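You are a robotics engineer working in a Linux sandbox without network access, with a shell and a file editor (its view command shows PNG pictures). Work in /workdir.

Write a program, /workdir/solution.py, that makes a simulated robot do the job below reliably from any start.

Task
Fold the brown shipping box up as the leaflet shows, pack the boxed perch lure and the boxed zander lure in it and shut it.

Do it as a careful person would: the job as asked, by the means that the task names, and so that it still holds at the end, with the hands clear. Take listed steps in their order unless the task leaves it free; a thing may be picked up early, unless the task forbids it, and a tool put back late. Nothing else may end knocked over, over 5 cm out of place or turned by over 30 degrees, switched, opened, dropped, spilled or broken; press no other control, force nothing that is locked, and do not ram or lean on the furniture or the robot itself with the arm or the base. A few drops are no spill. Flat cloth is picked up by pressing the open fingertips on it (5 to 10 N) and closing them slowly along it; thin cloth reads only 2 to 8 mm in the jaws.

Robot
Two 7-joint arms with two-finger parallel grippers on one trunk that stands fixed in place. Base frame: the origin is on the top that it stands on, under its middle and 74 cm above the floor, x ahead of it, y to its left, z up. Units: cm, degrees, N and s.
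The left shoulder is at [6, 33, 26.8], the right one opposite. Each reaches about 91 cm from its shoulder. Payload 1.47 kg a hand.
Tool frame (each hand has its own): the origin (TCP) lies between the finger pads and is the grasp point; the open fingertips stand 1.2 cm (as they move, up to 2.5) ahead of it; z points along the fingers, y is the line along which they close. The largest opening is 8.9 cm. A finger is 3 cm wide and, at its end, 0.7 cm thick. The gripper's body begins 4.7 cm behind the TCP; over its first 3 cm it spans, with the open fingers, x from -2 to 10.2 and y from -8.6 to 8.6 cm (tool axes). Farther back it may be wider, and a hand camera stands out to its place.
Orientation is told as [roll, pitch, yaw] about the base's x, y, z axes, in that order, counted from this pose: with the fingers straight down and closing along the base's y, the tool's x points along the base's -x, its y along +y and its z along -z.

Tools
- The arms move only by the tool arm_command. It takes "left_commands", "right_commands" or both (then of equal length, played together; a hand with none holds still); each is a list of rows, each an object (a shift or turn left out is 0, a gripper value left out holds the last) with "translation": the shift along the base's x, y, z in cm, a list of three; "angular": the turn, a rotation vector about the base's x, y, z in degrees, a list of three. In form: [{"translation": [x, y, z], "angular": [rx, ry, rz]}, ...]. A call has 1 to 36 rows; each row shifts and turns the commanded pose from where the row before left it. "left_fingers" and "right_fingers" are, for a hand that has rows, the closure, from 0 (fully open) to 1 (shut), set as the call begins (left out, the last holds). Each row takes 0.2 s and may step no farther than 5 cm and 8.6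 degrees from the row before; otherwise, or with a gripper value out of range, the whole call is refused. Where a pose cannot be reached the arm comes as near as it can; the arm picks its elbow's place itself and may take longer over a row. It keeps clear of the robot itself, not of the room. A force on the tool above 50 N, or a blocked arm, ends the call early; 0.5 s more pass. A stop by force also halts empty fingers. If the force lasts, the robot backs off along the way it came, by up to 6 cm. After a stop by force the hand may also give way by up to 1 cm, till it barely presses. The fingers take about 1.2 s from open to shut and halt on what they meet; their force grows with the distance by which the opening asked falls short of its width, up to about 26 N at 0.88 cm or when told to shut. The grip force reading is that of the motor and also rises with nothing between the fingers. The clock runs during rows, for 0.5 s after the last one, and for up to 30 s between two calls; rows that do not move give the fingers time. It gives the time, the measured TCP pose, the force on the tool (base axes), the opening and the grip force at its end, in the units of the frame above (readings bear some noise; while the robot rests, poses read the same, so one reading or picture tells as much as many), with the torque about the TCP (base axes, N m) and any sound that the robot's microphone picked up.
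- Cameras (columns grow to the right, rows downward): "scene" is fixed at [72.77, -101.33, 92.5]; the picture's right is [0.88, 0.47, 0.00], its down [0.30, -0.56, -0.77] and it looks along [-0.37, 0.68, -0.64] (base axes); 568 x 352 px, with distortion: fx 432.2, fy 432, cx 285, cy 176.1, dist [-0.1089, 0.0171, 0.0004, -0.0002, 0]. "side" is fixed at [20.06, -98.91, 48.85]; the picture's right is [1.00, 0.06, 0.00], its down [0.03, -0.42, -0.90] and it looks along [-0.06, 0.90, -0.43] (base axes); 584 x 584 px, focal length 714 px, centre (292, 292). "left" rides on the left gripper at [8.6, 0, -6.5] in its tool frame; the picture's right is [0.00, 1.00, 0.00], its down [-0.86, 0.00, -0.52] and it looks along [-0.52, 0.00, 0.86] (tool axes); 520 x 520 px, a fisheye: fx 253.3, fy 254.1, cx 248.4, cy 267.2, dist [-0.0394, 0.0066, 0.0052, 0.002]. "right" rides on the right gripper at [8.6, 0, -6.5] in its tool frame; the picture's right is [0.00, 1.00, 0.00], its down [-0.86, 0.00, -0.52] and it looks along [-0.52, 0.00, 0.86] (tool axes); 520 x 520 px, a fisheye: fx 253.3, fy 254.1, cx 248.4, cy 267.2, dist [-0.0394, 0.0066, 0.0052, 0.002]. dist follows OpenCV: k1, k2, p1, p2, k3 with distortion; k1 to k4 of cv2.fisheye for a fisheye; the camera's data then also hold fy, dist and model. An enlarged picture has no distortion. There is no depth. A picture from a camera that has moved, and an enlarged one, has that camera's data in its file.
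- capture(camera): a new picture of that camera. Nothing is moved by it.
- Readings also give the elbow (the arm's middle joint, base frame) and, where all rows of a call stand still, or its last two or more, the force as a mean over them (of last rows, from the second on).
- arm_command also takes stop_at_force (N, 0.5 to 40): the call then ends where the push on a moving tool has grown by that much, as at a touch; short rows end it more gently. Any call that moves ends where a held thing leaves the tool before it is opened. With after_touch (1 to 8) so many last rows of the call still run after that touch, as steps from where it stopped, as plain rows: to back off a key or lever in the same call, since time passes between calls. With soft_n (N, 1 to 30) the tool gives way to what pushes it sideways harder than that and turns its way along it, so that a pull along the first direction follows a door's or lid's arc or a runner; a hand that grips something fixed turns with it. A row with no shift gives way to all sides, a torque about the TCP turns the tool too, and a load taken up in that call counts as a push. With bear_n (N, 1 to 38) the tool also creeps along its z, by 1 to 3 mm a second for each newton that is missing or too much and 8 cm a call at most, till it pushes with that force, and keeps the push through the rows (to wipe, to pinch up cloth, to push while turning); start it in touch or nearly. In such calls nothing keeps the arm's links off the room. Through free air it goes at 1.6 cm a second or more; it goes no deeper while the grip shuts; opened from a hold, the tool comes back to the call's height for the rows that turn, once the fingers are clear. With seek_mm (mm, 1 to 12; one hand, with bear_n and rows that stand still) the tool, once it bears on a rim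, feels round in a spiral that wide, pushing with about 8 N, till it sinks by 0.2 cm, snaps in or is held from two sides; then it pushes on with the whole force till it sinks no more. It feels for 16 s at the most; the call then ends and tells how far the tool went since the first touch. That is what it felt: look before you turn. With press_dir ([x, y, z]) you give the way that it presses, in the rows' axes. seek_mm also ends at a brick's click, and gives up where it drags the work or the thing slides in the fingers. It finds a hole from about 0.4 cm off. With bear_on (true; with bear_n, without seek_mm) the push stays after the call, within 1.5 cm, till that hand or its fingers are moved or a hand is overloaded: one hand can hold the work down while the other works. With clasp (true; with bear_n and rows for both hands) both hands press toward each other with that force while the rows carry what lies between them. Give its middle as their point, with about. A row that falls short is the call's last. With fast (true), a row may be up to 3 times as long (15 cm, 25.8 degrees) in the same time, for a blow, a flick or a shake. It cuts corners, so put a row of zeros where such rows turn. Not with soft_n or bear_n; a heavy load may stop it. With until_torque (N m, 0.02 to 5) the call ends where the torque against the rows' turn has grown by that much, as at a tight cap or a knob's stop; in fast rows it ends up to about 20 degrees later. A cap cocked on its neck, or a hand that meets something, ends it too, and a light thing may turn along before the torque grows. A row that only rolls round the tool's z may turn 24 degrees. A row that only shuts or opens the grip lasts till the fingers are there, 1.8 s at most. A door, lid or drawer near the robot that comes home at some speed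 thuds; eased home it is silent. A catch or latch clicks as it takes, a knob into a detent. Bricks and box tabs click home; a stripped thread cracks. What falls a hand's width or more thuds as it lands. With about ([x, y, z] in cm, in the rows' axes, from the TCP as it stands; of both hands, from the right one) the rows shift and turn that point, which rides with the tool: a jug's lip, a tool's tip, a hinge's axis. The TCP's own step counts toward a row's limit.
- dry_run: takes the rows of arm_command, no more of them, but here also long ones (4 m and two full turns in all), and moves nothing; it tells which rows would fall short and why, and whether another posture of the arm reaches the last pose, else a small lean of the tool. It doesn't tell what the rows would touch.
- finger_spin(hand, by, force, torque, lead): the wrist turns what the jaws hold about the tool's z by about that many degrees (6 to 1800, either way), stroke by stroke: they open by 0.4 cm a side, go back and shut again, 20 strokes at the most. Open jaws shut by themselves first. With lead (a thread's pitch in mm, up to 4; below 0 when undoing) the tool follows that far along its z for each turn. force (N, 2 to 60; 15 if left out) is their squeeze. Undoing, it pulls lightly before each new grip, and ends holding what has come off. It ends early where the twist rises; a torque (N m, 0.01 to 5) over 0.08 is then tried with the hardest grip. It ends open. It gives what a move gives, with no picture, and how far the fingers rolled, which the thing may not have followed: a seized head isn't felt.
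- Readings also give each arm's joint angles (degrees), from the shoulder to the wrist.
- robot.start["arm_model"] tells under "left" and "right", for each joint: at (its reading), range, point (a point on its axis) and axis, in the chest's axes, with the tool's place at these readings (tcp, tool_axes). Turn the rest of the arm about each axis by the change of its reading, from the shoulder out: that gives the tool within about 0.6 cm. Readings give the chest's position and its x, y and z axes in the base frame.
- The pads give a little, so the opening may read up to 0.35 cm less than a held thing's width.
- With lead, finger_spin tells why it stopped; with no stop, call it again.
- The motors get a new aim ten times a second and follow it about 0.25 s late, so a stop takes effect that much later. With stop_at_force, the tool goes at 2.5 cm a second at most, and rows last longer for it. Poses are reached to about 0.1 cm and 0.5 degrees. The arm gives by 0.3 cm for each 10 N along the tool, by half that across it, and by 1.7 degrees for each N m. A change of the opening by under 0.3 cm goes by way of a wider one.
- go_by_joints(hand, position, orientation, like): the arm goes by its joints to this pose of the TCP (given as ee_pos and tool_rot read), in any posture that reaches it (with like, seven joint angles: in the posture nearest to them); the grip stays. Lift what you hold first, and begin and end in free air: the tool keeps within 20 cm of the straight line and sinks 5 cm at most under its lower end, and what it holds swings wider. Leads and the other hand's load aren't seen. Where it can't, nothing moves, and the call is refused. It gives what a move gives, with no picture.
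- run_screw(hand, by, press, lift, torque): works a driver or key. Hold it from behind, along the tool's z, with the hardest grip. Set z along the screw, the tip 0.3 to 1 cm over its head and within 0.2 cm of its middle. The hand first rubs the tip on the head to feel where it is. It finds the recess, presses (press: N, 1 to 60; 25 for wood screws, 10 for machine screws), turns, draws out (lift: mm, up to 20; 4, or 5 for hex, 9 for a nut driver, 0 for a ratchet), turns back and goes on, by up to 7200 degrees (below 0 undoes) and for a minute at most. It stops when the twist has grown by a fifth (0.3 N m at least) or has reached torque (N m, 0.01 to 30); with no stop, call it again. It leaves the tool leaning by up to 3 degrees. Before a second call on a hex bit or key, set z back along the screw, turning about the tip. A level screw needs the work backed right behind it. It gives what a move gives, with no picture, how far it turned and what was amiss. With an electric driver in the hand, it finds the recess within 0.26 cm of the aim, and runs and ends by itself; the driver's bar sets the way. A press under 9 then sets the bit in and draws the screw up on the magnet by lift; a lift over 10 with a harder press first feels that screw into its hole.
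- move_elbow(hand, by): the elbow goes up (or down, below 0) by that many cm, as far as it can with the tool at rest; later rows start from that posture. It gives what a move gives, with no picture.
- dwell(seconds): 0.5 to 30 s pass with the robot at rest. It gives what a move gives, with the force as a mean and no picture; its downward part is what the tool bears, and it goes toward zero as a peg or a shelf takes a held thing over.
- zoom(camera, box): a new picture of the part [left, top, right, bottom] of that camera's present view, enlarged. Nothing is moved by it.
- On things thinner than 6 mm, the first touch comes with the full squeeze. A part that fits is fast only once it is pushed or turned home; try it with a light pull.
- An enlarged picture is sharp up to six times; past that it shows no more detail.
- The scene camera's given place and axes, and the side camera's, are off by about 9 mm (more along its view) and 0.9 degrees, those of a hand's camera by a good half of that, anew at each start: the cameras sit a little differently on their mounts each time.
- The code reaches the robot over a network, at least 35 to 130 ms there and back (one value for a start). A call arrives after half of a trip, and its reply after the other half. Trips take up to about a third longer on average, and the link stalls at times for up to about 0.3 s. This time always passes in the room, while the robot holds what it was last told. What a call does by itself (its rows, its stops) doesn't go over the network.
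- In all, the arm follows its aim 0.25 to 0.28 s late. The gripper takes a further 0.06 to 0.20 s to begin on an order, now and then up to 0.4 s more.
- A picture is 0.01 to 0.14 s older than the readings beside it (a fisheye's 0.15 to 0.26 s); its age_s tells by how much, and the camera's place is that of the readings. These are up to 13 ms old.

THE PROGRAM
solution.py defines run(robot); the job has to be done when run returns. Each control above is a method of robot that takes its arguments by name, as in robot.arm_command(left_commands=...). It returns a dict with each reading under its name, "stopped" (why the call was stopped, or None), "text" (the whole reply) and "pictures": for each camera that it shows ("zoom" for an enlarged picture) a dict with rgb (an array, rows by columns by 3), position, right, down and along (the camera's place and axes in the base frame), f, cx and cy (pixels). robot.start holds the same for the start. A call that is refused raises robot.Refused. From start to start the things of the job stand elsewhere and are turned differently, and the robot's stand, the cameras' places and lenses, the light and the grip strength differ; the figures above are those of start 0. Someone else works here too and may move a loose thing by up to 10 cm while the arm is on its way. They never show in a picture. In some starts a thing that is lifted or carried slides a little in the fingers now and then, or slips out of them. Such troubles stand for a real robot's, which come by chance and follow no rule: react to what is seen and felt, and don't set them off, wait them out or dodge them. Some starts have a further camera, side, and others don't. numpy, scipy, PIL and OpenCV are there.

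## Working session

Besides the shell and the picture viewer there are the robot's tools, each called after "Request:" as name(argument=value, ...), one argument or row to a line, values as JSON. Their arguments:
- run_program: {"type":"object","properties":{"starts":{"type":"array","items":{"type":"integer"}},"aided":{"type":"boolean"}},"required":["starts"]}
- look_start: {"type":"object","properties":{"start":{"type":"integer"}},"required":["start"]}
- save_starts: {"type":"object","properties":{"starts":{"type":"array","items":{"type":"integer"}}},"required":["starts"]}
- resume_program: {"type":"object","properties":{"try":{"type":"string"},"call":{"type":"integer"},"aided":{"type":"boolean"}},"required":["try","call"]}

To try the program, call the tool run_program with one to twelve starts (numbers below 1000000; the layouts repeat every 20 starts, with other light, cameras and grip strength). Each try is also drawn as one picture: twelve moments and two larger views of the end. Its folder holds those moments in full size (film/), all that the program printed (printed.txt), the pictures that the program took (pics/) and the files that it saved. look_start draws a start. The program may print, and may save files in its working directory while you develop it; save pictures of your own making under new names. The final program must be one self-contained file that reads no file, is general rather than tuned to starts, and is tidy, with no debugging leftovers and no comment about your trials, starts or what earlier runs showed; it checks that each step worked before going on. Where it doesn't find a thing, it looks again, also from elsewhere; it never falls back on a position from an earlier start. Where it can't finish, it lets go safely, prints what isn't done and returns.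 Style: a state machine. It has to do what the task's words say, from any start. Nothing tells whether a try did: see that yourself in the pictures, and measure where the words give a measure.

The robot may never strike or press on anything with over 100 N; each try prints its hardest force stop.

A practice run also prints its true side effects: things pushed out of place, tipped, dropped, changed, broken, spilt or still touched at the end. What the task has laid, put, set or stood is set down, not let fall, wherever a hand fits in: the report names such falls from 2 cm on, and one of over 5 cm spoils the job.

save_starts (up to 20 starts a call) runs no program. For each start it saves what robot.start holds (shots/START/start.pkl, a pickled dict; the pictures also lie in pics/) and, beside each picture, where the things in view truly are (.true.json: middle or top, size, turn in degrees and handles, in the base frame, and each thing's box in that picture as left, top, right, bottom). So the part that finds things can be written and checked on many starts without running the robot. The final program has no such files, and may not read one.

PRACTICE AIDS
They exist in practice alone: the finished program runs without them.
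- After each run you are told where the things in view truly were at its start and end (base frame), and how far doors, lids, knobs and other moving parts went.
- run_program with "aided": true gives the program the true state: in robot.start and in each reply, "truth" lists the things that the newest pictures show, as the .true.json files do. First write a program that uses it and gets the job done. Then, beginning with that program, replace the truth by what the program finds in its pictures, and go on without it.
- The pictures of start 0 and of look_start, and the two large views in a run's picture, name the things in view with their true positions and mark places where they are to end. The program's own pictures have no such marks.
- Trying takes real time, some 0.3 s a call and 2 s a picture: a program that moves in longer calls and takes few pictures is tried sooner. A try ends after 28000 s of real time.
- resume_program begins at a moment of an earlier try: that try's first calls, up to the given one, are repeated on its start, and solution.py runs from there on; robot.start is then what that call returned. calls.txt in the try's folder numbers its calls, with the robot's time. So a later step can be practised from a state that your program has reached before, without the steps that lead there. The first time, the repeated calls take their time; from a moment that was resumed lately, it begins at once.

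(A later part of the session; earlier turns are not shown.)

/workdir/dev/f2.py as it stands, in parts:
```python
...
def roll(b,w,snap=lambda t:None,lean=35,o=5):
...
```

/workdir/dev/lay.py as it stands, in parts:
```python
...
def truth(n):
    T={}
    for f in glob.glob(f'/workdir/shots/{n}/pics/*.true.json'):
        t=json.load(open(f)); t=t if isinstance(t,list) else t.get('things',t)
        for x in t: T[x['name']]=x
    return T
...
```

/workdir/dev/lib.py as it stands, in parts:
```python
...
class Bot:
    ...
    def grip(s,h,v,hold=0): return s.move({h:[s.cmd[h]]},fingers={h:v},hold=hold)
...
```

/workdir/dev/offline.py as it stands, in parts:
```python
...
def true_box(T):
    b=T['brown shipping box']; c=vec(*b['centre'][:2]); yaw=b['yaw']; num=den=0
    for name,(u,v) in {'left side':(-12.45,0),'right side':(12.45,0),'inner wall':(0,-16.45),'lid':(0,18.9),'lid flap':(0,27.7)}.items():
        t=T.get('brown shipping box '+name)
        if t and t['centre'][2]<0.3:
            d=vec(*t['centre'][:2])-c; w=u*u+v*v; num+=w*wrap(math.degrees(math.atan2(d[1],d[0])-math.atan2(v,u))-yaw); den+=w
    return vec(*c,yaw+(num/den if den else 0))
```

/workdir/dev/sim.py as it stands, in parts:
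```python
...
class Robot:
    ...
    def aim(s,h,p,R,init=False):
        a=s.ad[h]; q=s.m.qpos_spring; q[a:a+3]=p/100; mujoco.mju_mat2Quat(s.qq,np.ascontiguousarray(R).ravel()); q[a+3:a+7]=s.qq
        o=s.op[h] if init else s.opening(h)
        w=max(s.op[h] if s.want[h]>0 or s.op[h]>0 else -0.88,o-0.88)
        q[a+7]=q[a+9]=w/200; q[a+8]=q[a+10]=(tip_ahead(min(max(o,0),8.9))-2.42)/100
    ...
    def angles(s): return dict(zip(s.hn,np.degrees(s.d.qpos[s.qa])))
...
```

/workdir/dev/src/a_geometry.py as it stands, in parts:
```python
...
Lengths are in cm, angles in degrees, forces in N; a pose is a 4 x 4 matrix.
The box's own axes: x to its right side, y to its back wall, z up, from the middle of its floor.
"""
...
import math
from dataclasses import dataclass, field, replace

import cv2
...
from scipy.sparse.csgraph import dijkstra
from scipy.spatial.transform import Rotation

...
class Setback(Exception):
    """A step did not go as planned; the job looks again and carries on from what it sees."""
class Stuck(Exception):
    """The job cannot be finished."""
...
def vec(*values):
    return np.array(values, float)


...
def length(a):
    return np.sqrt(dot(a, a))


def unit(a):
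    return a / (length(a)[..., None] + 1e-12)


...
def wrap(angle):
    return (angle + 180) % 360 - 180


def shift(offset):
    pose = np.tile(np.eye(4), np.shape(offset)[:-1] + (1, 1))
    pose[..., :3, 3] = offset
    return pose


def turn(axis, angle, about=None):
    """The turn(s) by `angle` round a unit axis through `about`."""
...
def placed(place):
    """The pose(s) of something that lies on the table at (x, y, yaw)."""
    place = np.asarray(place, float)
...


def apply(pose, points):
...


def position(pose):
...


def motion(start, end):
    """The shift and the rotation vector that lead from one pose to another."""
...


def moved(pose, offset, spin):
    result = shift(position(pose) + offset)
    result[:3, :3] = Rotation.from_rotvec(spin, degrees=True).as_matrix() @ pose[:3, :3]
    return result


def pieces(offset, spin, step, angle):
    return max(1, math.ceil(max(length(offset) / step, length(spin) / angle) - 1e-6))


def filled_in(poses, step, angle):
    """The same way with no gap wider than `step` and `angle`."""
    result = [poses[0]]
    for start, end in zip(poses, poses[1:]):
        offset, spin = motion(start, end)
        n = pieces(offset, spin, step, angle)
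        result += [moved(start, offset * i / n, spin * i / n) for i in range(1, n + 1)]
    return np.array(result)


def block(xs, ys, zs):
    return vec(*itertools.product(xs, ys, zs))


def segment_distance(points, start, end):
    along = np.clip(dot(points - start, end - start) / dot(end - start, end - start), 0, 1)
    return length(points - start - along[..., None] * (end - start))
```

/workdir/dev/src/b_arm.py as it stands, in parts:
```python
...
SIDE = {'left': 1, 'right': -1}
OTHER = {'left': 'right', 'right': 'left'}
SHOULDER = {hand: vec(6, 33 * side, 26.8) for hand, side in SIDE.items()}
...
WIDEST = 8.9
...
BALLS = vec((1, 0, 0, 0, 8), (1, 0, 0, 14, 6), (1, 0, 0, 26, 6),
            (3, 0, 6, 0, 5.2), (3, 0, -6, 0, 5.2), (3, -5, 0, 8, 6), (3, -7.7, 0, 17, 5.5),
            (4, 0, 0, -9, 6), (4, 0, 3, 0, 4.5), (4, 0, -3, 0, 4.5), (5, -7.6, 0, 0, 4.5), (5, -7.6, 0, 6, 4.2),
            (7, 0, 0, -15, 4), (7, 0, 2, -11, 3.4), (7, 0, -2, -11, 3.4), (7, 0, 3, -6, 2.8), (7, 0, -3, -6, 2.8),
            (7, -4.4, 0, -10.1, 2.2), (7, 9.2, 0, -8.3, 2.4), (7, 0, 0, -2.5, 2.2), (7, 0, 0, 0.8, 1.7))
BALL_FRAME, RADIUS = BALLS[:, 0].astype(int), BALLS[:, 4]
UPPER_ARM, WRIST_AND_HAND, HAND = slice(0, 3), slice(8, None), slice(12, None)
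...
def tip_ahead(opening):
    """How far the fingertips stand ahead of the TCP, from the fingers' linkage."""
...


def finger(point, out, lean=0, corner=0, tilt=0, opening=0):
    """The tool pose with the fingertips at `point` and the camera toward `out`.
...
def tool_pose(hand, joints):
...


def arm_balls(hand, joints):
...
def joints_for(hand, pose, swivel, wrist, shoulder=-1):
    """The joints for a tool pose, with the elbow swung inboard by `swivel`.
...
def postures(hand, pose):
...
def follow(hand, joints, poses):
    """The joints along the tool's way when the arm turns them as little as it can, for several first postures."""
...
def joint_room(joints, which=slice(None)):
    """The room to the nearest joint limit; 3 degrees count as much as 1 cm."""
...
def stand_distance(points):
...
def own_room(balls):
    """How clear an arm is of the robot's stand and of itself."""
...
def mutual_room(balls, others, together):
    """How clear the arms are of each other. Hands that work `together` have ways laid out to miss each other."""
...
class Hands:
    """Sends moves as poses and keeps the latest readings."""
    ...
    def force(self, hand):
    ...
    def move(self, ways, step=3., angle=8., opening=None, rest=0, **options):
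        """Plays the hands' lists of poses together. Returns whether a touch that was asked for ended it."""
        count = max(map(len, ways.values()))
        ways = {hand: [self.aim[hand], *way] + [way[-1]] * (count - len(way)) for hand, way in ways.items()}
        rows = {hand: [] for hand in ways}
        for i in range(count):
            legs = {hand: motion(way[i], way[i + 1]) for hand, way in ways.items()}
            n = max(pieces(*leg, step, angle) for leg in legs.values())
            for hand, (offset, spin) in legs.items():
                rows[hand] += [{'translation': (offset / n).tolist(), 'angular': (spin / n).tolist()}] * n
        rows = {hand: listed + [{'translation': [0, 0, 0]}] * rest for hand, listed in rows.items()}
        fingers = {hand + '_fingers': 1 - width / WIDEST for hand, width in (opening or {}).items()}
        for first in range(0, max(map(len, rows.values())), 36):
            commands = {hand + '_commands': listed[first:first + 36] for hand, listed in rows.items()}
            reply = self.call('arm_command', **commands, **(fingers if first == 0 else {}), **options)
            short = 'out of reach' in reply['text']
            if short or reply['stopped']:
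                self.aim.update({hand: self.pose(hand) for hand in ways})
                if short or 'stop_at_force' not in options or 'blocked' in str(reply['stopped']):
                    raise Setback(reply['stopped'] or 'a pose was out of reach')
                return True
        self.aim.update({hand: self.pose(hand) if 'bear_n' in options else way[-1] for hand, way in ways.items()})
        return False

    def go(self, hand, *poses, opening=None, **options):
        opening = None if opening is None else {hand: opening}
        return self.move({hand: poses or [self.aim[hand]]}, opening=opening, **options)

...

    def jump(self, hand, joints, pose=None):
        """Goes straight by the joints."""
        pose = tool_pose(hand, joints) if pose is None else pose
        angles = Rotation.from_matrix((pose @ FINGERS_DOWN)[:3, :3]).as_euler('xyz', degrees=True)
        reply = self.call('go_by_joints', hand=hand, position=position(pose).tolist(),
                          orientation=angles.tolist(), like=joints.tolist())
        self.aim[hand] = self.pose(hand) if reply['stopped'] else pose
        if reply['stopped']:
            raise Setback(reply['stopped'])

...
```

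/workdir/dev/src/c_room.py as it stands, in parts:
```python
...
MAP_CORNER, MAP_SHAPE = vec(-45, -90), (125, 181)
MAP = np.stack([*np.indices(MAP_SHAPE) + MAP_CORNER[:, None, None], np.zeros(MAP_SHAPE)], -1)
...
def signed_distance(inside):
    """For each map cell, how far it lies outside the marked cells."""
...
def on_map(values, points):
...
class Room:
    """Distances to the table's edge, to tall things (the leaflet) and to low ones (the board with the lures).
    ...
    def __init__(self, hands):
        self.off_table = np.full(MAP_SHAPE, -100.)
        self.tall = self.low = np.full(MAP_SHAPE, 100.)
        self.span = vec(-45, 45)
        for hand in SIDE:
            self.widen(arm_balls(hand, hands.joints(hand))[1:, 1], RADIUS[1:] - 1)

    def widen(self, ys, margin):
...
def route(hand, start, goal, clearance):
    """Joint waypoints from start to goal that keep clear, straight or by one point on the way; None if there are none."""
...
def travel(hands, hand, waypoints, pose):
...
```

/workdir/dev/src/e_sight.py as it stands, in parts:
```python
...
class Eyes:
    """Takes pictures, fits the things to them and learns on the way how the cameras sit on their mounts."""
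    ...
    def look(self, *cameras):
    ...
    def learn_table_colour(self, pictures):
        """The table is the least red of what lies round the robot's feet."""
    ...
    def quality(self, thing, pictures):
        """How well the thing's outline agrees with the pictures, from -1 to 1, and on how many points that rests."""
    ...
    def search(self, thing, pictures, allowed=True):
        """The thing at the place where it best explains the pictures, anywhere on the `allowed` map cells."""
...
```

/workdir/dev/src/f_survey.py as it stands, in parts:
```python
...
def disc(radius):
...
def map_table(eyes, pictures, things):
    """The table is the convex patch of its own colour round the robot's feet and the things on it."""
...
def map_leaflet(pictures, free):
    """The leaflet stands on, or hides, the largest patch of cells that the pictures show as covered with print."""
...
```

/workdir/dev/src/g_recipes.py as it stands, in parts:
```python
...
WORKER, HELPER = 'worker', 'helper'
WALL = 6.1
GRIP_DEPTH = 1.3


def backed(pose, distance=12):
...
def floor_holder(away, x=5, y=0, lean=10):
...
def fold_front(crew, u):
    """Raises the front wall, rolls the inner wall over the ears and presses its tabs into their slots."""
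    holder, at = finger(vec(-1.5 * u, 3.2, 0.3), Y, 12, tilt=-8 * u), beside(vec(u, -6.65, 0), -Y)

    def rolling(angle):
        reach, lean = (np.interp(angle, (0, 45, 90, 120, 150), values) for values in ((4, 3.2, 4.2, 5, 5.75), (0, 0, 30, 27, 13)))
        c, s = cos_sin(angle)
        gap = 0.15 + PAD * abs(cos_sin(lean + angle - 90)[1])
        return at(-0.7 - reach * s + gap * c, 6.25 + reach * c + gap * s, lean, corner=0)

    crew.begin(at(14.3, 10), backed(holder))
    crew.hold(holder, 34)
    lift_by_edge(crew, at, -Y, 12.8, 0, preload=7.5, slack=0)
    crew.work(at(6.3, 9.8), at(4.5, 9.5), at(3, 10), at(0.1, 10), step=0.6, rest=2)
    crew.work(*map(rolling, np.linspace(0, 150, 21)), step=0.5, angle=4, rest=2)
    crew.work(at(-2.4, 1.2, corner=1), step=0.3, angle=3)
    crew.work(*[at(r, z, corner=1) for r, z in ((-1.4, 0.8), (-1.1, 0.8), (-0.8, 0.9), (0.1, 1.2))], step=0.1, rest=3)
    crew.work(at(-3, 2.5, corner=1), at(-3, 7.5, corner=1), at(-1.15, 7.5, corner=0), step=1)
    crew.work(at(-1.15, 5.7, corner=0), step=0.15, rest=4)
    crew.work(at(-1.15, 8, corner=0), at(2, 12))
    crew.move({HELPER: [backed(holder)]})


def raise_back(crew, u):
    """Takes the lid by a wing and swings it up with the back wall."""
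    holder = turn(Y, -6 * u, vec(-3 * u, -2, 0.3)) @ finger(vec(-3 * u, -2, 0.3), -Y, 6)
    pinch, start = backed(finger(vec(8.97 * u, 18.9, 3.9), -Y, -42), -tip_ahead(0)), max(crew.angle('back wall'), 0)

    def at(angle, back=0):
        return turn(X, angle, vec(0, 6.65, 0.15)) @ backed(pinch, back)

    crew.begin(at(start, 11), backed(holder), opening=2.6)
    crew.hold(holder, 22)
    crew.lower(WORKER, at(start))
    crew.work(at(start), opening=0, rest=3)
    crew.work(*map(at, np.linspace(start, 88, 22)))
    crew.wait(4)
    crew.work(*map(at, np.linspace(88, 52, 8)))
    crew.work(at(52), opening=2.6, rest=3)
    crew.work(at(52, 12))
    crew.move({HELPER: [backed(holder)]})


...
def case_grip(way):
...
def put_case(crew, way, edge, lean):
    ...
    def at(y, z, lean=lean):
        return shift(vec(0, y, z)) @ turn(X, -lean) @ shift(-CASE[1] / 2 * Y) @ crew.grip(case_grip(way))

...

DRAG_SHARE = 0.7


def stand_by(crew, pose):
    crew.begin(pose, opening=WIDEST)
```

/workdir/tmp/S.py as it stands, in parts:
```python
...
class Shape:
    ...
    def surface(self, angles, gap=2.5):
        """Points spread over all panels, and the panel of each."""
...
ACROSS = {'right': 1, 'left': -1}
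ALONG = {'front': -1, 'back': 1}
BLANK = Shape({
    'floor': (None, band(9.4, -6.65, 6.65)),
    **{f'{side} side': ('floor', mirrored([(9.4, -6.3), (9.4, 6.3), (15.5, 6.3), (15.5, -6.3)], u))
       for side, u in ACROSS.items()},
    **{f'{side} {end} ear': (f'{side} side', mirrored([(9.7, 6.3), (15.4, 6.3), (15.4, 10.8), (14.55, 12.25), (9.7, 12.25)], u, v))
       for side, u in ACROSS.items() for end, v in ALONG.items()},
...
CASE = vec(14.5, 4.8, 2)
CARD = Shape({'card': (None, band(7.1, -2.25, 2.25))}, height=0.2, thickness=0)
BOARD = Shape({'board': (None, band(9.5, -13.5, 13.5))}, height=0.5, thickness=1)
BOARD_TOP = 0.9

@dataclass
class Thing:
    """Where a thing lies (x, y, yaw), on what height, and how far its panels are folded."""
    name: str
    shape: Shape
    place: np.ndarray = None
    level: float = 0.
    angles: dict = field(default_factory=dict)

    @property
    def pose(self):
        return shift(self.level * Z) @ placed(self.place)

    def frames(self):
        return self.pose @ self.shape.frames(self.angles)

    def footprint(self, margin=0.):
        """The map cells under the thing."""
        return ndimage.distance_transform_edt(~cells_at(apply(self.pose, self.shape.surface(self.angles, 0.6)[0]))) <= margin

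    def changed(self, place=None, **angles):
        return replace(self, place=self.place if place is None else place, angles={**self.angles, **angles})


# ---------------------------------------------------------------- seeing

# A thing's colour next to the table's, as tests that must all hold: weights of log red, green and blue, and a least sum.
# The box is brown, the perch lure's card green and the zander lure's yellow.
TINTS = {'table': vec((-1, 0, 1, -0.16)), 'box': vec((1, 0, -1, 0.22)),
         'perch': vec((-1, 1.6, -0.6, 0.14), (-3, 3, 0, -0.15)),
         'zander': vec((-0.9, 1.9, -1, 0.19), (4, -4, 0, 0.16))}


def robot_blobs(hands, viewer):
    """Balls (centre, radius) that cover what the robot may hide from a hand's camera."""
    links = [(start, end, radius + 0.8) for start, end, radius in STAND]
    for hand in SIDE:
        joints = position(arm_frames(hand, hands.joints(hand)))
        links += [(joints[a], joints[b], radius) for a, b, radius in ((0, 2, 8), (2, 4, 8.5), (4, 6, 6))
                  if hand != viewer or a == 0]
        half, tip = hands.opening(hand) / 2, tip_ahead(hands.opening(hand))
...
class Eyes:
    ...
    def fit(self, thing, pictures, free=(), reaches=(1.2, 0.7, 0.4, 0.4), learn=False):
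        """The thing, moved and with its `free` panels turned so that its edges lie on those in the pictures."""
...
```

```bash
cd /workdir; python3 - <<'EOF'
s=open('dev/src/a_geometry.py').read()
a=s.index('def moved('); b=s.index('def block(')
s=s[:a]+'''def moved(pose, offset, spin):
    result = shift(position(pose) + offset)
    result[..., :3, :3] = Rotation.from_rotvec(spin, degrees=True).as_matrix() @ pose[..., :3, :3]
    return result


def strides(start, end, step, angle):
    """How many moves of at most `step` and `angle` it takes from some poses to others."""
    offset, spin = motion(start, end)
    return max(1, math.ceil(max(length(offset).max() / step, length(spin).max() / angle) - 1e-6))


def filled_in(way, step, angle):
    result = [way[0]]
    for start, end in zip(way, way[1:]):
        (offset, spin), n = motion(start, end), strides(start, end, step, angle)
        result += [moved(start, offset * i / n, spin * i / n) for i in range(1, n + 1)]
    return np.array(result)


def thinned(way, step, angle):
    result = [way[0]]
    for poses in way[1:-1]:
        if strides(result[-1], poses, step, angle) > 1:
            result.append(poses)
    return np.array(result + [way[-1]])


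def side_by_side(ways):
    """Several ways as one list of moments; a way that is shorter stays at its end."""
    return [np.array([way[min(i, len(way) - 1)] for way in ways]) for i in range(max(map(len, ways)))]


'''+s[b:]
s=s.replace("from dataclasses import dataclass, field, replace\n","from collections import Counter\nfrom dataclasses import dataclass, field, replace\nfrom functools import partial\n")
s=s.replace("from scipy.spatial.transform","from scipy.spatial import cKDTree\nfrom scipy.spatial.transform")
open('dev/src/a_geometry.py','w').write(s)

s=open('dev/src/b_arm.py').read()
a=s.index("        count = max(map(len, ways.values()))"); b=s.index("        fingers = {hand + '_fingers'")
s=s[:a]+'''        moments = filled_in(side_by_side([[self.aim[hand], *way] for hand, way in ways.items()]), step, angle)
        rows = {hand: [{'translation': offset.tolist(), 'angular': spin.tolist()} for offset, spin in zip(*motion(way[:-1], way[1:]))]
                + [{'translation': [0, 0, 0]}] * rest for hand, way in zip(ways, moments.swapaxes(0, 1))}
'''+s[b:]
a=s.index("    def go(self, hand"); b=s.index("    def jump(")
s=s[:a]+'''    def open(self, widths):
        """Sets the fingers of the hands that are not that wide open already."""
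        widths = {hand: width for hand, width in widths.items() if abs(width - self.opening(hand)) > 0.3}
        if widths:
            self.move({hand: [self.aim[hand]] for hand in widths}, opening=widths, rest=4)

'''+s[b:]
open('dev/src/b_arm.py','w').write(s)

s=open('dev/src/g_recipes.py').read()
s=s.replace("holder = turn(Y, -6 * u, vec(-3 * u, -2, 0.3)) @ finger(vec(-3 * u, -2, 0.3), -Y, 6)","holder = finger(vec(-3 * u, -2, 0.3), -Y, 6, tilt=6 * u)")
s=s.replace("crew.grip(case_grip(way))","case_grip(way) @ crew.slip")
s=s.replace("DRAG_SHARE = 0.7\n\n\n","").replace("GRIP_DEPTH = 1.3\n","GRIP_DEPTH = 1.3\nDRAG_SHARE = 0.7\n")
s=s.replace('''def stand_by(crew, pose):
    crew.begin(pose, opening=WIDEST)''','''def stand_by(crew, *poses):
    crew.begin(*poses, opening=WIDEST, helper_opening=WIDEST)''')
s+='''

@dataclass
class Step:
    """A step, the recipes that can do it, the angles that it should leave and the limits that it is checked by."""
    name: str
    recipes: list
    leaves: dict = field(default_factory=dict)
    limits: dict = field(default_factory=dict)
    lure: str = None
    hands: tuple = tuple(SIDE)


def side_step(side, u):
    panel = f'{side} side'
    recipe = partial(crease, panel=panel, hinge=9.4 * u * X, out=u * X, width=WALL, top=158, holder=floor_holder(-u), force=22)
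    return Step(f'raise the {panel}', [recipe], {panel: 88, **{f'{side} {end} ear': -24 for end in ALONG}}, {panel: (78, 105)})


def ear_step(side, end):
    panel = f'{side} {end} ear'
    return Step(f'fold the {panel} in', [partial(fold_ear, u=ACROSS[side], v=ALONG[end])], {panel: 87}, {panel: (75, 105)})


def wing_step(side, u):
    panel = f'{side} wing'
    recipe = partial(crease, panel=panel, hinge=vec(8.97 * u, 20.85, 0), out=u * X, width=5.28, top=162,
                     holder=floor_holder(-u, 3.5, 19.5, 12), force=26)
    return Step(f'crease the {panel}', [recipe], {panel: 92}, {panel: (82, 110)})


def flap_step():
    recipes = [partial(crease, panel='flap', hinge=vec(-2 * u, 25.05, 0), out=Y, width=5.25, top=138,
                       holder=finger(vec(0.5 * u, 16.5, 0.3), u * X, tilt=18 * u), force=26) for u in (1, -1)]
    return Step('crease the flap', recipes, {'flap': 77}, {'flap': (60, 110)})


def pack_step(lure, edge, lean):
    return Step(f'pack the {lure} lure', [partial(put_case, way=way, edge=edge, lean=lean) for way in (1, -1)], lure=lure)


def stages():
    """The job's stages in their order; the steps within a stage may come in any order."""
    return [[side_step(side, u) for side, u in ACROSS.items()],
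            [ear_step(side, end) for side in ACROSS for end in ALONG],
            [Step('fold the front wall', [partial(fold_front, u=u) for u in (1, -1)],
                  {'front wall': 90, 'wall top': 86, 'inner wall': 94}, {'front wall': (82, 98), 'inner wall': (80, 105)})],
            [*(wing_step(side, u) for side, u in ACROSS.items()), flap_step()],
            [Step('raise the back wall', [partial(raise_back, u=u) for u in (1, -1)], {'back wall': 39}, {'back wall': (28, 100)})],
            [pack_step('perch', 0.2, 20)],
            [pack_step('zander', 5.5, 15)],
            [Step('shut the lid', [shut_lid], {'back wall': 90, 'lid': 90, 'flap': 90}, {'lid': (84, 98), 'back wall': (82, 98)})]]
'''
open('dev/src/g_recipes.py','w').write(s)
EOF
cat > dev/src/h_planner.py <<'EOF'
# ---------------------------------------------------------------- planning

class Rehearsal:
    """A crew that only notes the poses that a recipe goes through and the spots that need the table under them."""
    slip = np.eye(4)

    def __init__(self, thing):
        self.thing, self.moments, self.spots = thing, [], []

    def angle(self, panel):
        return self.thing.angles.get(panel, 0)

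    def begin(self, *poses, opening=0, helper_opening=0):
        self.moments, self.openings = [np.array(poses)], (opening, helper_opening if len(poses) > 1 else WIDEST)

    def move(self, ways, **_):
        self.moments += side_by_side([ways.get(role, [pose]) for role, pose in zip((WORKER, HELPER), self.moments[-1])])

    def work(self, *poses, opening=None, **options):
        return self.move({WORKER: poses}, opening=None if opening is None else {WORKER: opening}, **options)

    def lower(self, role, pose):
        if self.move({role: [pose]}, step=1, stop_at_force=6):
            raise Setback('a hand met something on its way down')

    def hold(self, pose, force):
        self.lower(HELPER, backed(pose, 0.9))
        self.move({HELPER: [backed(pose, 0.9)]}, rest=8, bear_n=force, bear_on=True, press_dir=[0, 0, -1])
        self.stands_on(pose)

    def stands_on(self, pose):
        self.spots.append(position(backed(pose, -tip_ahead(0))))

    def wait(self, seconds):
        pass

    def push(self, direction):
        return np.inf

    def shortfall(self):
        return np.zeros(3)


def rehearse(recipe, thing):
    rehearsal = Rehearsal(thing)
    recipe(rehearsal)
    rehearsal.moments = thinned(filled_in(rehearsal.moments * (1 + (len(rehearsal.moments) == 1)), 2, 6), 2, 6)
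    return rehearsal


@dataclass
class Plan:
    """A recipe with its hands (worker first) and, for each, the posture, pose and opening to begin with."""
    recipe: object
    hands: tuple
    joints: tuple
    poses: tuple
    openings: tuple
    score: float


class Planner:
    """Finds hands and postures for a recipe, and places where the box leaves room for the next steps."""

    def __init__(self, hands, room):
        self.hands, self.room = hands, room
        self.posts = np.minimum(stand_distance(MAP), stand_distance(MAP + 10 * Z))
        self.failed = []

    def arm_room(self, hand, joints, picking=False):
        balls = arm_balls(hand, joints)
        return np.min([joint_room(joints), own_room(balls), self.room.clearance(balls, picking)], 0), balls

    def support(self, poses, spots):
        return (-on_map(self.room.off_table, apply(poses, vec(*spots))) - 2).min(-1) if spots else np.full(poses.shape[:-2], 9.)

    def parking(self, hand):
        """Postures out of the way, with the camera on the middle of the table."""
        poses = [finger(vec(x, y * SIDE[hand], z), unit(vec(ahead, SIDE[hand], 0)))
                 for x, y, z, ahead in ((36, 29, 26, 0.5), (36, 33, 33, -1), (44, 32, 33, 0.5))]
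        joints = np.array([joints_for(hand, pose, swivel, 1) for pose in poses for swivel in (20, 40)])
        return joints[self.arm_room(hand, joints)[0] > 0]

    def cast(self, recipes, thing, workers=tuple(SIDE), needed=0.):
        """The best plan for any of the recipes with the thing where it lies, or None."""
        plans = []
        for rank, recipe in enumerate(recipes):
            rehearsal = rehearse(recipe, thing)
            ways = (thing.pose @ rehearsal.moments).swapaxes(0, 1)
            if self.support(thing.pose, rehearsal.spots) < needed:
                continue
            for worker in workers:
                hands = (worker, OTHER[worker])
                first = self.tracks(worker, ways[0], thing.shape is CARD, needed)
                if not len(first[0]):
                    continue
                second = self.tracks(hands[1], ways[1] if len(ways) > 1 else None, False, needed)
                for (joints, balls, merit), (others, other_balls, other_merit) in itertools.product(zip(*first), zip(*second)):
                    room = mutual_room(balls, other_balls, len(ways) > 1).min()
                    if room > needed:
                        poses = (ways[0, 0], ways[1, 0] if len(ways) > 1 else tool_pose(hands[1], others))
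                        plans.append(Plan(recipe, hands, (joints, others), poses, rehearsal.openings,
                                          min(room, 3) + merit + other_merit - 0.01 * rank))
        return max(plans, key=lambda plan: plan.score, default=None)

    def tracks(self, hand, way, picking, needed):
        """The first postures from which a hand gets through a way (or stands by), its balls along it and a merit of each."""
        joints = self.parking(hand) if way is None else postures(hand, way[0])
        if not len(joints):
            return [], [], []
        joints = joints[:, None] if way is None else follow(hand, joints, way)
        room, balls = self.arm_room(hand, joints, picking)
        room, first = room.min(1), joints[:, 0]
        merit = np.minimum(room, 3) - 2 * (first[:, 5] < 0) - length(first - self.hands.joints(hand)) / 200
        return first[room > needed], balls[room > needed], merit[room > needed]

    def estimate(self, recipes, box, places, workers=tuple(SIDE)):
        """Roughly, the room (up to 3 cm) that the best of the recipes leaves with the box at each of many places."""
        best, poses = np.zeros(len(places)), placed(places)
        for recipe in recipes:
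            rehearsal = rehearse(recipe, box)
            moments, support = thinned(rehearsal.moments, 6, 20), self.support(poses, rehearsal.spots)
            for wrists, worker in itertools.product(itertools.product((1, -1), repeat=moments.shape[1]), workers):
                room, before = np.minimum(support, 3 if min(wrists) > 0 else 1.2), np.full((2, len(places), 7), np.nan)
                for moment in moments:
                    arms = np.zeros((2, len(places), len(BALLS), 3))
                    for k, (hand, pose, wrist) in enumerate(zip((worker, OTHER[worker]), moment, wrists)):
                        live = np.flatnonzero(room > best)
                        joints = joints_for(hand, poses[live] @ pose, 35, wrist)
                        own, arms[k, live] = self.arm_room(hand, joints)
                        if k:
                            own = np.minimum(own, mutual_room(*arms[:, live], True))
                        room[live] = np.minimum(room[live], np.where((np.abs(joints - before[k, live]) > 90).any(1), 0, own))
                        before[k, live] = joints
                best = np.maximum(best, room)
        return best

    def box_room(self, box, places):
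        """How clear the box is of everything at each place, and how far its flat parts reach under the robot's feet."""
        local, poses = box.shape.surface(box.angles, 3.5)[0], placed(places)
        points = apply(poses, local)
        posts = on_map(self.posts, points)
        room = np.minimum(on_map(np.minimum(self.room.tall, self.room.low), points) - 1.5, np.where(local[:, 2] > 1, posts - 2, 9))
        bounds = np.min([points[..., 0] + 14, points[..., 1] - self.room.span[0], self.room.span[1] - points[..., 1]], 0)
        room = np.minimum(np.minimum(room, bounds).min(1), self.support(poses, [(0, 7, 0), (-3, -2, 0), (3, -2, 0)]) - 1)
        return room, np.maximum(0.5 - posts.min(1), 0)

    def has_failed(self, step, places):
        """Whether the step went wrong twice with the box near each place."""
        near = [(length((places - place)[..., :2]) < 4) & (np.abs(wrap((places - place)[..., 2])) < 15)
                for name, place in self.failed if name == step.name]
        return np.sum(near, 0) > 1

    def gains(self, stages, box, places):
        """For each place, how many of the next steps seem to fit there, with a little extra for spare room."""
        gain, live = np.zeros(len(places)), np.arange(len(places))
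        for stage in stages:
            rooms = np.array([self.estimate(step.recipes, box, places[live], step.hands) * ~self.has_failed(step, places[live])
                              for step in stage])
            gain[live] += ((rooms > 0.7) * (0.7 + 0.1 * rooms)).sum(0)
            live = live[(rooms > 0.7).all(0)]
            box = box.changed(**{panel: angle for step in stage for panel, angle in step.leaves.items()})
            if not len(live):
                break
        return gain

    def relocation(self, stages, box):
        """A plan that takes the box toward a better place for the next steps, and the place where it leaves it."""
        grips = [finger(vec(x, y, 3.1), way * along) for panel, x, y, along in
                 (('inner wall', 0, -6.3, X), ('right side', 9.4, 0, Y), ('left side', -9.4, 0, Y))
                 if 75 < box.angles.get(panel, 0) < 105 for way in (1, -1)]
        axes = [3 * np.arange(min((low - at) // 3, 0), max((high - at) // 3, 0) + 1) for at, low, high in zip(box.place, (12, -27), (48, 30))]
        offsets = block(*axes, np.arange(0, 360, 10) if grips else [0])
        places, start = box.place + offsets, np.argmin(length(offsets))
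        room, under = self.box_room(box, places)
        passable = room > min(room[start], 0) - 0.3
        if grips:
            passable[passable] = self.estimate([partial(stand_by, pose=grip) for grip in grips], box, places[passable]) > 0.5
        toll = 1 + np.maximum(3 - room, 0) ** 2 / 2 + under
        passable[start] = True
        costs, _ = cheapest_ways(offsets, np.where(passable, toll, np.inf), start)
        goals = np.flatnonzero(np.isfinite(costs) & (room > 0) & ((under == 0) | (not grips)) & (costs > 0))
        gains = self.gains(stages, box, places[goals])
        ranked = goals[np.argsort(0.006 * costs[goals] + 0.3 * under[goals] - gains - 100 * (gains > 0))][:min(40, (gains > 0).sum())]
        for goal in ranked:
            if not any(self.cast(step.recipes, box.changed(places[goal]), step.hands, 0.5) for step in stages[0]):
                continue
            for _ in range(4):
                costs, before = cheapest_ways(offsets, np.where(passable, toll, np.inf), start)
                if not np.isfinite(costs[goal]):
                    break
                way = [goal]
                while way[0] != start:
                    way.insert(0, before[way[0]])
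                for count in sorted({math.ceil(min(len(way) - 1, 99 if grips else 4) * share) for share in (1, 0.8, 0.6, 0.45, 0.3, 0.15)})[::-1]:
                    plan = self.cast(self.shoves(box, places[way[1:count + 1]], grips), box)
                    if plan:
                        return plan, places[way[count]]
                passable[way[1]] = False
        raise Stuck('there is no place for the box where the arms can do the next step')

    @staticmethod
    def shoves(box, places, grips):
        """The recipes that take the box through these places."""
        way = np.linalg.inv(box.pose) @ placed(places)
        if grips:
            return [partial(slide_box, grip=grip, way=way) for grip in grips]
        offset = position(way[-1])
        return [partial(drag_blank, press=finger(vec(x, y, 0.3) - offset * (1 / DRAG_SHARE - 1) / 2, out), offset=offset)
                for x, y in ((0, 0), (0, 10), (0, -10), (9, 0), (-9, 0), (0, 19)) for out in (X, Y, -X, -Y)]


def cheapest_ways(offsets, toll, start):
    """Dijkstra's search over a grid of places that wraps round in yaw; a toll per place weighs the way through it."""
    shape = [len(np.unique(axis)) for axis in offsets.T]
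    numbers = np.pad(np.arange(len(offsets)).reshape(shape), ((1, 1), (1, 1), (0, 0)), mode='edge')
    here = np.arange(len(offsets))
    pairs = np.unique(np.concatenate([np.column_stack([here, np.roll(numbers, step, (0, 1, 2))[1:-1, 1:-1].ravel()])
                                      for step in itertools.product((-1, 0, 1), repeat=3)]), axis=0)
    a, b = pairs[np.isfinite(toll[pairs]).all(1) & (pairs[:, 0] != pairs[:, 1])].T
    weights = length(wrap(offsets[a] - offsets[b]) * (1, 1, 0.2)) * (toll[a] + toll[b]) / 2
    return dijkstra(sparse.csr_matrix((weights, (a, b)), (len(offsets),) * 2), indices=start, return_predecessors=True)
EOF
python3 - <<'EOF'
s=open('/workdir/dev/src/g_recipes.py').read()
s=s.replace('''def stand_by(crew, *poses):
    crew.begin(*poses, opening=WIDEST, helper_opening=WIDEST)''','''def stand_by(crew, pose, helper=None):
    crew.begin(*[pose, helper][:1 + (helper is not None)], opening=WIDEST, helper_opening=WIDEST)''')
open('/workdir/dev/src/g_recipes.py','w').write(s)
EOF
cat > dev/src/i_job.py <<'EOF'
# ---------------------------------------------------------------- the job

class Crew(Rehearsal):
    """Plays a recipe with the robot's hands."""

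    def __init__(self, job, plan, thing):
        super().__init__(thing)
        self.job, self.hands, self.slip = job, job.hands, job.slip
        self.hand = dict(zip((WORKER, HELPER), plan.hands))

    def begin(self, *poses, **openings):
        self.move({role: [pose] for role, pose in zip(self.hand, poses)}, step=1.5)

    def move(self, ways, opening=None, **options):
        self.asked = next(iter(ways.values()))[-1]
        return self.hands.move({self.hand[role]: self.thing.pose @ np.array(way) for role, way in ways.items()},
                               opening={self.hand[role]: width for role, width in (opening or {}).items()}, **options)

    def hold(self, pose, force):
        super().hold(pose, force)
        if self.hands.force(self.hand[HELPER])[2] < force / 2:
            raise Setback('the holding finger found nothing to bear on')
        self.job.confirm(self.thing, self.hand[WORKER])

    def wait(self, seconds):
        self.hands.wait(seconds)

    def push(self, direction):
        return self.hands.force(self.hand[WORKER]) @ self.thing.pose[:3, :3] @ direction

    def shortfall(self):
        return position(np.linalg.inv(self.thing.pose) @ self.hands.aim[self.hand[WORKER]]) - position(self.asked)


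TABLE = Thing('table', BOARD, np.zeros(3))
SURVEY = [((33, 19, 29), (1, 0, 0), 0), ((30, 15, 29), (-0.9, -0.44, 0), -28)]


class Job:
    """The state machine: each state is a method that returns the next one."""

    def __init__(self, robot):
        self.hands = Hands(robot)
        self.room = Room(self.hands)
        self.eyes = Eyes(self.hands, self.room)
        self.planner = Planner(self.hands, self.room)
        self.stages, self.step, self.plan = stages(), None, None
        self.box = self.board = None
        self.lures, self.packed, self.carrier, self.slip = {}, set(), None, np.eye(4)
        self.tries = Counter()

    def run(self):
        state = self.survey
        while state:
            try:
                state = state()
            except Setback as setback:
                print(f'Setback: {setback}.')
                state = self.recover
            except Stuck as reason:
                print(f'Cannot go on: {reason}.')
                state = self.finish

    def count(self, what, limit):
        self.tries[what] += 1
        if self.tries[what] > limit:
            raise Stuck(f'too many tries to {what}')

    def is_done(self, step):
        if step.lure:
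            return step.lure in self.packed
        return all(low <= self.box.angles.get(panel, 0) <= high for panel, (low, high) in step.limits.items())

    def left_to_do(self):
        stages = [[step for step in stage if not (self.box and self.is_done(step))] for stage in self.stages]
        return [stage for stage in stages if stage]

    # ------------------------------------------------------------ states

    def survey(self):
        """Looks the table over with both hands and finds the blank, the board, the leaflet and the table's edge."""
        self.count('survey the table', 3)
        pictures = []
        for point, out, lean in SURVEY:
            left, right = (finger(vec(*point) * (1, side, 1), unit(vec(*out) * (1, side, 1)), lean) for side in (1, -1))
            self.approach(self.planner.cast([partial(stand_by, pose=left, helper=right)], TABLE, ['left']))
            pictures += self.eyes.look()
        self.eyes.learn_table_colour(pictures)
        box = self.eyes.search(Thing('box', BLANK), pictures)
        if box is None or self.eyes.quality(box, pictures)[0] < 0.5:
            raise Setback('the blank was not found')
        self.box = self.eyes.fit(box, pictures, reaches=(0.7, 0.4, 0.4, 0.3), learn=True)
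        self.board = self.eyes.search(Thing('box', BOARD), pictures, ~self.box.footprint(1))
        chart(self.room, self.eyes, pictures, self.box, self.board)
        return self.choose

    def choose(self):
        """Picks the next step that can be done with the box where it is."""
        stages = self.left_to_do()
        if not stages:
            return self.finish
        first = stages[0][0]
        if first.lure and first.lure not in self.lures:
            self.step = first
            return self.find_lure
        options = [(self.planner.cast(step.recipes, self.box, step.hands), step) for step in stages[0]
                   if not self.planner.has_failed(step, self.box.place)]
        self.plan, self.step = max(options, key=lambda option: option[0].score if option[0] else -np.inf, default=(None, None))
        if self.plan is None:
            return self.relocate
        return self.pick if self.step.lure else self.fold

    def relocate(self):
        self.count('move the box', 30)
        self.step = None
        plan, place = self.planner.relocation(self.left_to_do(), self.box)
        self.play(plan, self.box)
        self.box.place = place
        self.track(self.box, self.eyes.look())
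        return self.choose

    def fold(self):
        self.count(self.step.name, 6)
        self.play(self.plan, self.box)
        self.box.angles.update(self.step.leaves)
        return self.inspect

    def inspect(self):
        pictures = self.eyes.look()
        self.track(self.box, pictures)
        self.box = self.eyes.measure(self.box, pictures, self.step.limits)
        if self.is_done(self.step):
            print(f'Done: {self.step.name}.')
        else:
            print(f'Not done yet: {self.step.name}.')
            self.planner.failed.append((self.step.name, self.box.place))
        return self.choose

    def find_lure(self):
        """Looks at the board from one side after another till the lure shows."""
        name = self.step.lure
        self.count(f'find the {name} lure', 8)
        self.view(self.board, self.tries[f'find the {name} lure'])
        pictures = self.eyes.look()
        lure = self.eyes.search(Thing(name, CARD, level=BOARD_TOP), pictures)
        if lure is None or self.eyes.quality(lure, pictures)[0] < 0.4:
            return self.find_lure
        self.lures[name] = lure
        self.step.hands = [hand for hand in SIDE if self.planner.cast(PICKS, lure, [hand])]
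        if not self.step.hands:
            raise Stuck(f'no hand reaches the {name} lure')
        return self.choose

    def pick(self):
        self.count(self.step.name, 8)
        hand, lure = self.plan.hands[0], self.lures.pop(self.step.lure)
        self.play(self.planner.cast(PICKS, lure, [hand]), lure)
        if abs(self.hands.opening(hand) - CASE[1]) > 0.6:
            raise Setback('the lure is not in the hand')
        self.carrier = hand
        return self.put

    def put(self):
        self.play(self.planner.cast(self.step.recipes, self.box, [self.carrier]), self.box)
        self.carrier = None
        self.eyes.look()
        self.packed.add(self.step.lure)
        return self.choose

    def recover(self):
        """Lets go, lifts the hands and looks at the box anew."""
        self.count('recover', 25)
        self.withdraw()
        if self.box is None:
            return self.survey
        self.track(self.box, self.eyes.look())
        return self.inspect if self.step and not self.step.lure else self.choose

    def finish(self):
        try:
            self.withdraw()
        except Setback as setback:
            print(f'The hands could not be lifted: {setback}.')
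        left = [step.name for stage in self.left_to_do() for step in stage]
        print(f'Not done: {"; ".join(left)}.' if left else 'The box is folded, packed and shut.')

    # ------------------------------------------------------------ what the states share

    def withdraw(self):
        self.hands.wait(0.5)
        for hand in SIDE:
            pose = self.hands.aim[hand] = self.hands.pose(hand)
            if 0.15 < self.hands.opening(hand) < 1.5:
                self.hands.open({hand: 3})
            if pose[2, 3] < 16:
                self.hands.move({hand: [shift((17 - pose[2, 3]) * Z) @ pose]}, step=1.2)

    def view(self, thing, number):
        """Brings a hand's camera over a thing, from another side for each `number`."""
        for turned in (0, 40, -40, 80, -80, 120, -120, 160):
            outs = [turn(Z, 100 * number + turned + side)[:3, 0] for side in (0, 180)]
            plan = self.planner.cast([partial(stand_by, pose=finger(d * out + 19 * Z, out)) for out in outs for d in (2, 7)], thing, needed=0.5)
            if plan:
                return self.approach(plan)
        raise Setback('no hand can be brought to look there')

    def track(self, thing, pictures):
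        """Finds the thing again, near its last place or else anywhere."""
        found = self.eyes.fit(thing, pictures)
        if self.eyes.quality(found, pictures)[0] < 0.4:
            found = self.eyes.search(thing, pictures)
            if found is None or self.eyes.quality(found, pictures)[0] < 0.4:
                raise Setback(f'the {thing.name} was not found')
        thing.place = found.place

    def confirm(self, thing, *cameras):
        """Takes a last look before a thing is touched."""
        before = thing.place
        self.track(thing, self.eyes.look(*cameras))
        if length(wrap(thing.place - before) * (1, 1, 0.3)) > 2:
            raise Setback(f'the {thing.name} has moved')

    def play(self, plan, thing):
        self.approach(plan)
        self.confirm(thing)
        plan.recipe(Crew(self, plan, thing))

    def approach(self, plan):
        """Takes both hands to where a plan begins, one after the other, parking them first if they are in each other's way."""
        if plan is None:
            raise Setback('the arms cannot reach there')
        widths = {hand: width for hand, width in zip(plan.hands, plan.openings) if width is not None}
        goals = [(hand, joints, pose) for hand, joints, pose in zip(plan.hands, plan.joints, plan.poses)]
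        parks = [(hand, joints, None) for hand in SIDE if hand != self.carrier for joints in self.planner.parking(hand)[::2]]
        detours = [[]] + [[park] for park in parks] + [[a, b] for a, b in itertools.permutations(parks, 2) if a[0] != b[0]]
        for detour, order in itertools.product(detours, (goals, goals[::-1])):
            at, legs = {hand: self.hands.joints(hand) for hand in SIDE}, []
            for n, (hand, joints, pose) in enumerate(detour + order):
                clearance = partial(self.clearance, hand, at[OTHER[hand]])
                if np.abs(joints - at[hand]).max() < 1.5:
                    continue
                if n <= len(detour) and mutual_room(arm_balls(hand, joints), arm_balls(OTHER[hand], at[OTHER[hand]]), False) < 0:
                    break
                waypoints = route(hand, at[hand], joints, clearance)
                if waypoints is None:
                    break
                legs.append((hand, waypoints, pose))
                at[hand] = joints
            else:
                self.hands.open({hand: min(width, self.hands.opening(hand)) for hand, width in widths.items()})
                for leg in legs:
                    travel(self.hands, *leg)
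                return self.hands.open(widths)
        raise Setback('no free way was found for the arms')

    def clearance(self, hand, other_joints, joints):
        """How clear an arm on its way is of the room, the table, the other arm and the box."""
        room, balls = self.planner.arm_room(hand, joints)
        low, radius = balls[..., WRIST_AND_HAND, :], RADIUS[WRIST_AND_HAND]
        if hand == self.carrier:
            low = np.concatenate([low, apply(tool_pose(hand, joints), vec((5.5, 0, 2), (-5.5, 0, 2)))], -2)
            radius = np.r_[radius, 2, 2]
        gaps = low[..., 2] - 3.5
        if self.box:
            gaps = np.minimum(gaps, cKDTree(apply(self.box.pose, BLANK.surface(self.box.angles)[0])).query(low)[0] - 1)
        return np.min([room, (gaps - radius).min(-1), mutual_room(balls, arm_balls(OTHER[hand], other_joints), False)], 0)


PICKS = [partial(pick_case, way=way) for way in (1, -1)]


def run(robot):
    Job(robot).run()
EOF
cat >> dev/src/f_survey.py <<'EOF'


def chart(room, eyes, pictures, box, board):
    """Enters the table's edge, the leaflet and the board into the room's maps."""
    things = box.footprint(3) | board.footprint(3)
    table = map_table(eyes, pictures, things)
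    feet = np.min([length((MAP - shoulder)[..., :2]) for shoulder in SHOULDER.values()], 0) < 11
    room.off_table = signed_distance(table)
    room.tall = signed_distance(map_leaflet(pictures, ndimage.binary_erosion(table, disc(2)) & ~things & ~feet))
    room.low = signed_distance(board.footprint())
    room.widen(apply(board.pose, BOARD.outlines[0])[:, 1], 4.5)
EOF
python3 - <<'EOF'
s=open('/workdir/dev/src/c_room.py').read()
s=s.replace("        self.tall = self.low = np.full(MAP_SHAPE, 100.)\n","        self.tall, self.low = signed_distance(MAP[..., 0] > 49), np.full(MAP_SHAPE, 100.)\n")
open('/workdir/dev/src/c_room.py','w').write(s)
EOF
cat dev/lay.py; python3 -c "
import sys; sys.path.insert(0,'dev')
from lay import truth
T=truth(15)
for k,v in T.items(): print(k,{a:b for a,b in v.items() if a not in('name','box')})
" | cut -c1-220 | head -30
```

```text
import sys; sys.path.insert(0,'/workdir/dev')
from vis0 import *
import sim
def truth(n):
    T={}
    for f in glob.glob(f'/workdir/shots/{n}/pics/*.true.json'):
        t=json.load(open(f)); t=t if isinstance(t,list) else t.get('things',t)
        for x in t: T[x['name']]=x
    return T
if __name__=='__main__':
  for part in (0,1):
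    ims=[]
    for n in range(part*10,part*10+10):
        p=load(f'/workdir/shots/{n}/pics/000_scene.png'); s=2.4
        im=ortho(p,np.zeros(3),np.array([0,-1.,0]),np.array([1.,0,0]),(-80,80),(-40,70),s)[:,:,::-1].copy()
        im=np.clip(im*1.3,0,255).astype('u1')
        px=lambda x,y:(int((80-y)*s),int((70-x)*s))
        T=truth(n); b=T['brown shipping box']; a=math.radians(b['yaw']); c=b['centre']
        for k,P in sim.PAN.items():
            q=np.array([px(c[0]+u*math.cos(a)-v*math.sin(a),c[1]+u*math.sin(a)+v*math.cos(a)) for u,v in P[4]])
            cv2.polylines(im,[q],True,(0,255,255) if k!='base' else (0,0,255),1)
        for (x,y,r) in((0,0,5),(6,33,6.3),(6,-33,6.3)): cv2.circle(im,px(x,y),int(r*s),(255,0,0),1)
        for k,t in T.items():
            if 'shipping box' not in k: cv2.circle(im,px(*t['centre'][:2]) if 'centre' in t else px(*t['top'][:2]),3,(0,255,0),-1)
        for x in range(-30,70,10): cv2.line(im,px(x,80),px(x,77),(255,255,255)); cv2.putText(im,str(x),px(x-1,77),0,.3,(255,255,255))
        cv2.putText(im,str(n),(340,20),0,.7,(255,255,255),2); ims.append(im)
    while len(ims)%4: ims.append(ims[0]*0)
    cv2.imwrite(f'/workdir/tmp/lay{part}.png',np.vstack([np.hstack(ims[i:i+4]) for i in range(0,len(ims),4)]))
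brown shipping box {'centre': [33.1, 11.2, 0.2], 'size': [18.8, 13.3, 0.3], 'yaw': 95.0, 'tilt': 0, 'foot_top_z': [0.0, 0.3]}
boxed perch lure {'centre': [35.6, 51.5, 1.9], 'size': [14.5, 4.8, 2.0], 'yaw': 107.0, 'tilt': 0, 'foot_top_z': [0.9, 2.9]}
brown shipping box inside {'top': [33.0, 11.2, 0.3], 'size': [16.1, 9.6], 'yaw': 95.0}
boxed zander lure {'centre': [27.4, 48.9, 1.9], 'size': [14.5, 4.8, 2.0], 'yaw': 107.0, 'tilt': 0, 'foot_top_z': [0.9, 2.9]}
brown shipping box left front ear {'centre': [43.4, -0.4, 0.2], 'handles': [[45.6, 0.9, 0.2]], 'moves': 'turns', 'axis': [0.09, -1.0, 0.0], 'pivot': [40.5, -0.8, 0.2], 'now': -0.0, 'shut_open': [90.0, 0.0]}
order board {'centre': [28.2, 49.1, 0.6], 'size': [19.0, 27.0, 1.2], 'yaw': 107.0, 'tilt': 0, 'foot_top_z': [0.0, 1.2]}
brown shipping box wall top {'centre': [46.2, 12.3, 0.2], 'moves': 'turns', 'axis': [0.09, -1.0, 0.0], 'pivot': [45.8, 12.3, 0.2], 'now': -0.0, 'shut_open': [90.0, 0.0]}
brown shipping box front wall {'centre': [42.8, 12.0, 0.2], 'moves': 'turns', 'axis': [0.09, -1.0, 0.0], 'pivot': [39.8, 11.7, 0.2], 'now': -0.0, 'shut_open': [90.0, 0.0]}
brown shipping box inner wall {'centre': [49.5, 12.6, 0.2], 'handles': [[51.7, 12.8, 0.2]], 'moves': 'turns', 'axis': [0.09, -1.0, 0.0], 'pivot': [46.5, 12.3, 0.2], 'now': -0.0, 'shut_open': [90.0, 0.0]}
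brown shipping box left side {'centre': [34.2, -1.2, 0.2], 'moves': 'turns', 'axis': [-1.0, -0.09, 0.0], 'pivot': [33.9, 1.8, 0.2], 'now': -0.0, 'shut_open': [90.0, 0.0]}
brown shipping box right front ear {'centre': [41.3, 24.4, 0.2], 'handles': [[43.6, 24.1, 0.2]], 'moves': 'turns', 'axis': [0.09, -1.0, 0.0], 'pivot': [38.4, 24.2, 0.2], 'now': -0.0, 'shut_open': [90.0, 0.0]}
boxed roach lure {'centre': [19.2, 46.3, 1.9], 'size': [14.5, 4.8, 2.0], 'yaw': 107.0, 'tilt': 0, 'foot_top_z': [0.9, 2.9]}
brown shipping box right side {'centre': [32.1, 23.6, 0.2], 'moves': 'turns', 'axis': [1.0, 0.09, 0.0], 'pivot': [32.3, 20.5, 0.2], 'now': -0.0, 'shut_open': [90.0, 0.0]}
brown shipping box left back ear {'centre': [25.0, -2.0, 0.2], 'handles': [[22.6, -1.0, 0.2]], 'moves': 'turns', 'axis': [-0.09, 1.0, 0.0], 'pivot': [27.9, -1.8, 0.2], 'now': 0.0, 'shut_open': [90.0, 0.0]}
brown shipping box back wall {'centre': [23.4, 10.3, 0.2], 'moves': 'turns', 'axis': [-0.09, 1.0, 0.0], 'pivot': [26.5, 10.6, 0.2], 'now': -0.0, 'shut_open': [90.0, 0.0]}
brown shipping box right back ear {'centre': [22.8, 22.8, 0.2], 'handles': [[20.6, 22.2, 0.2]], 'moves': 'turns', 'axis': [-0.09, 1.0, 0.0], 'pivot': [25.8, 23.1, 0.2], 'now': 0.0, 'shut_open': [90.0, 0.0]}
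```

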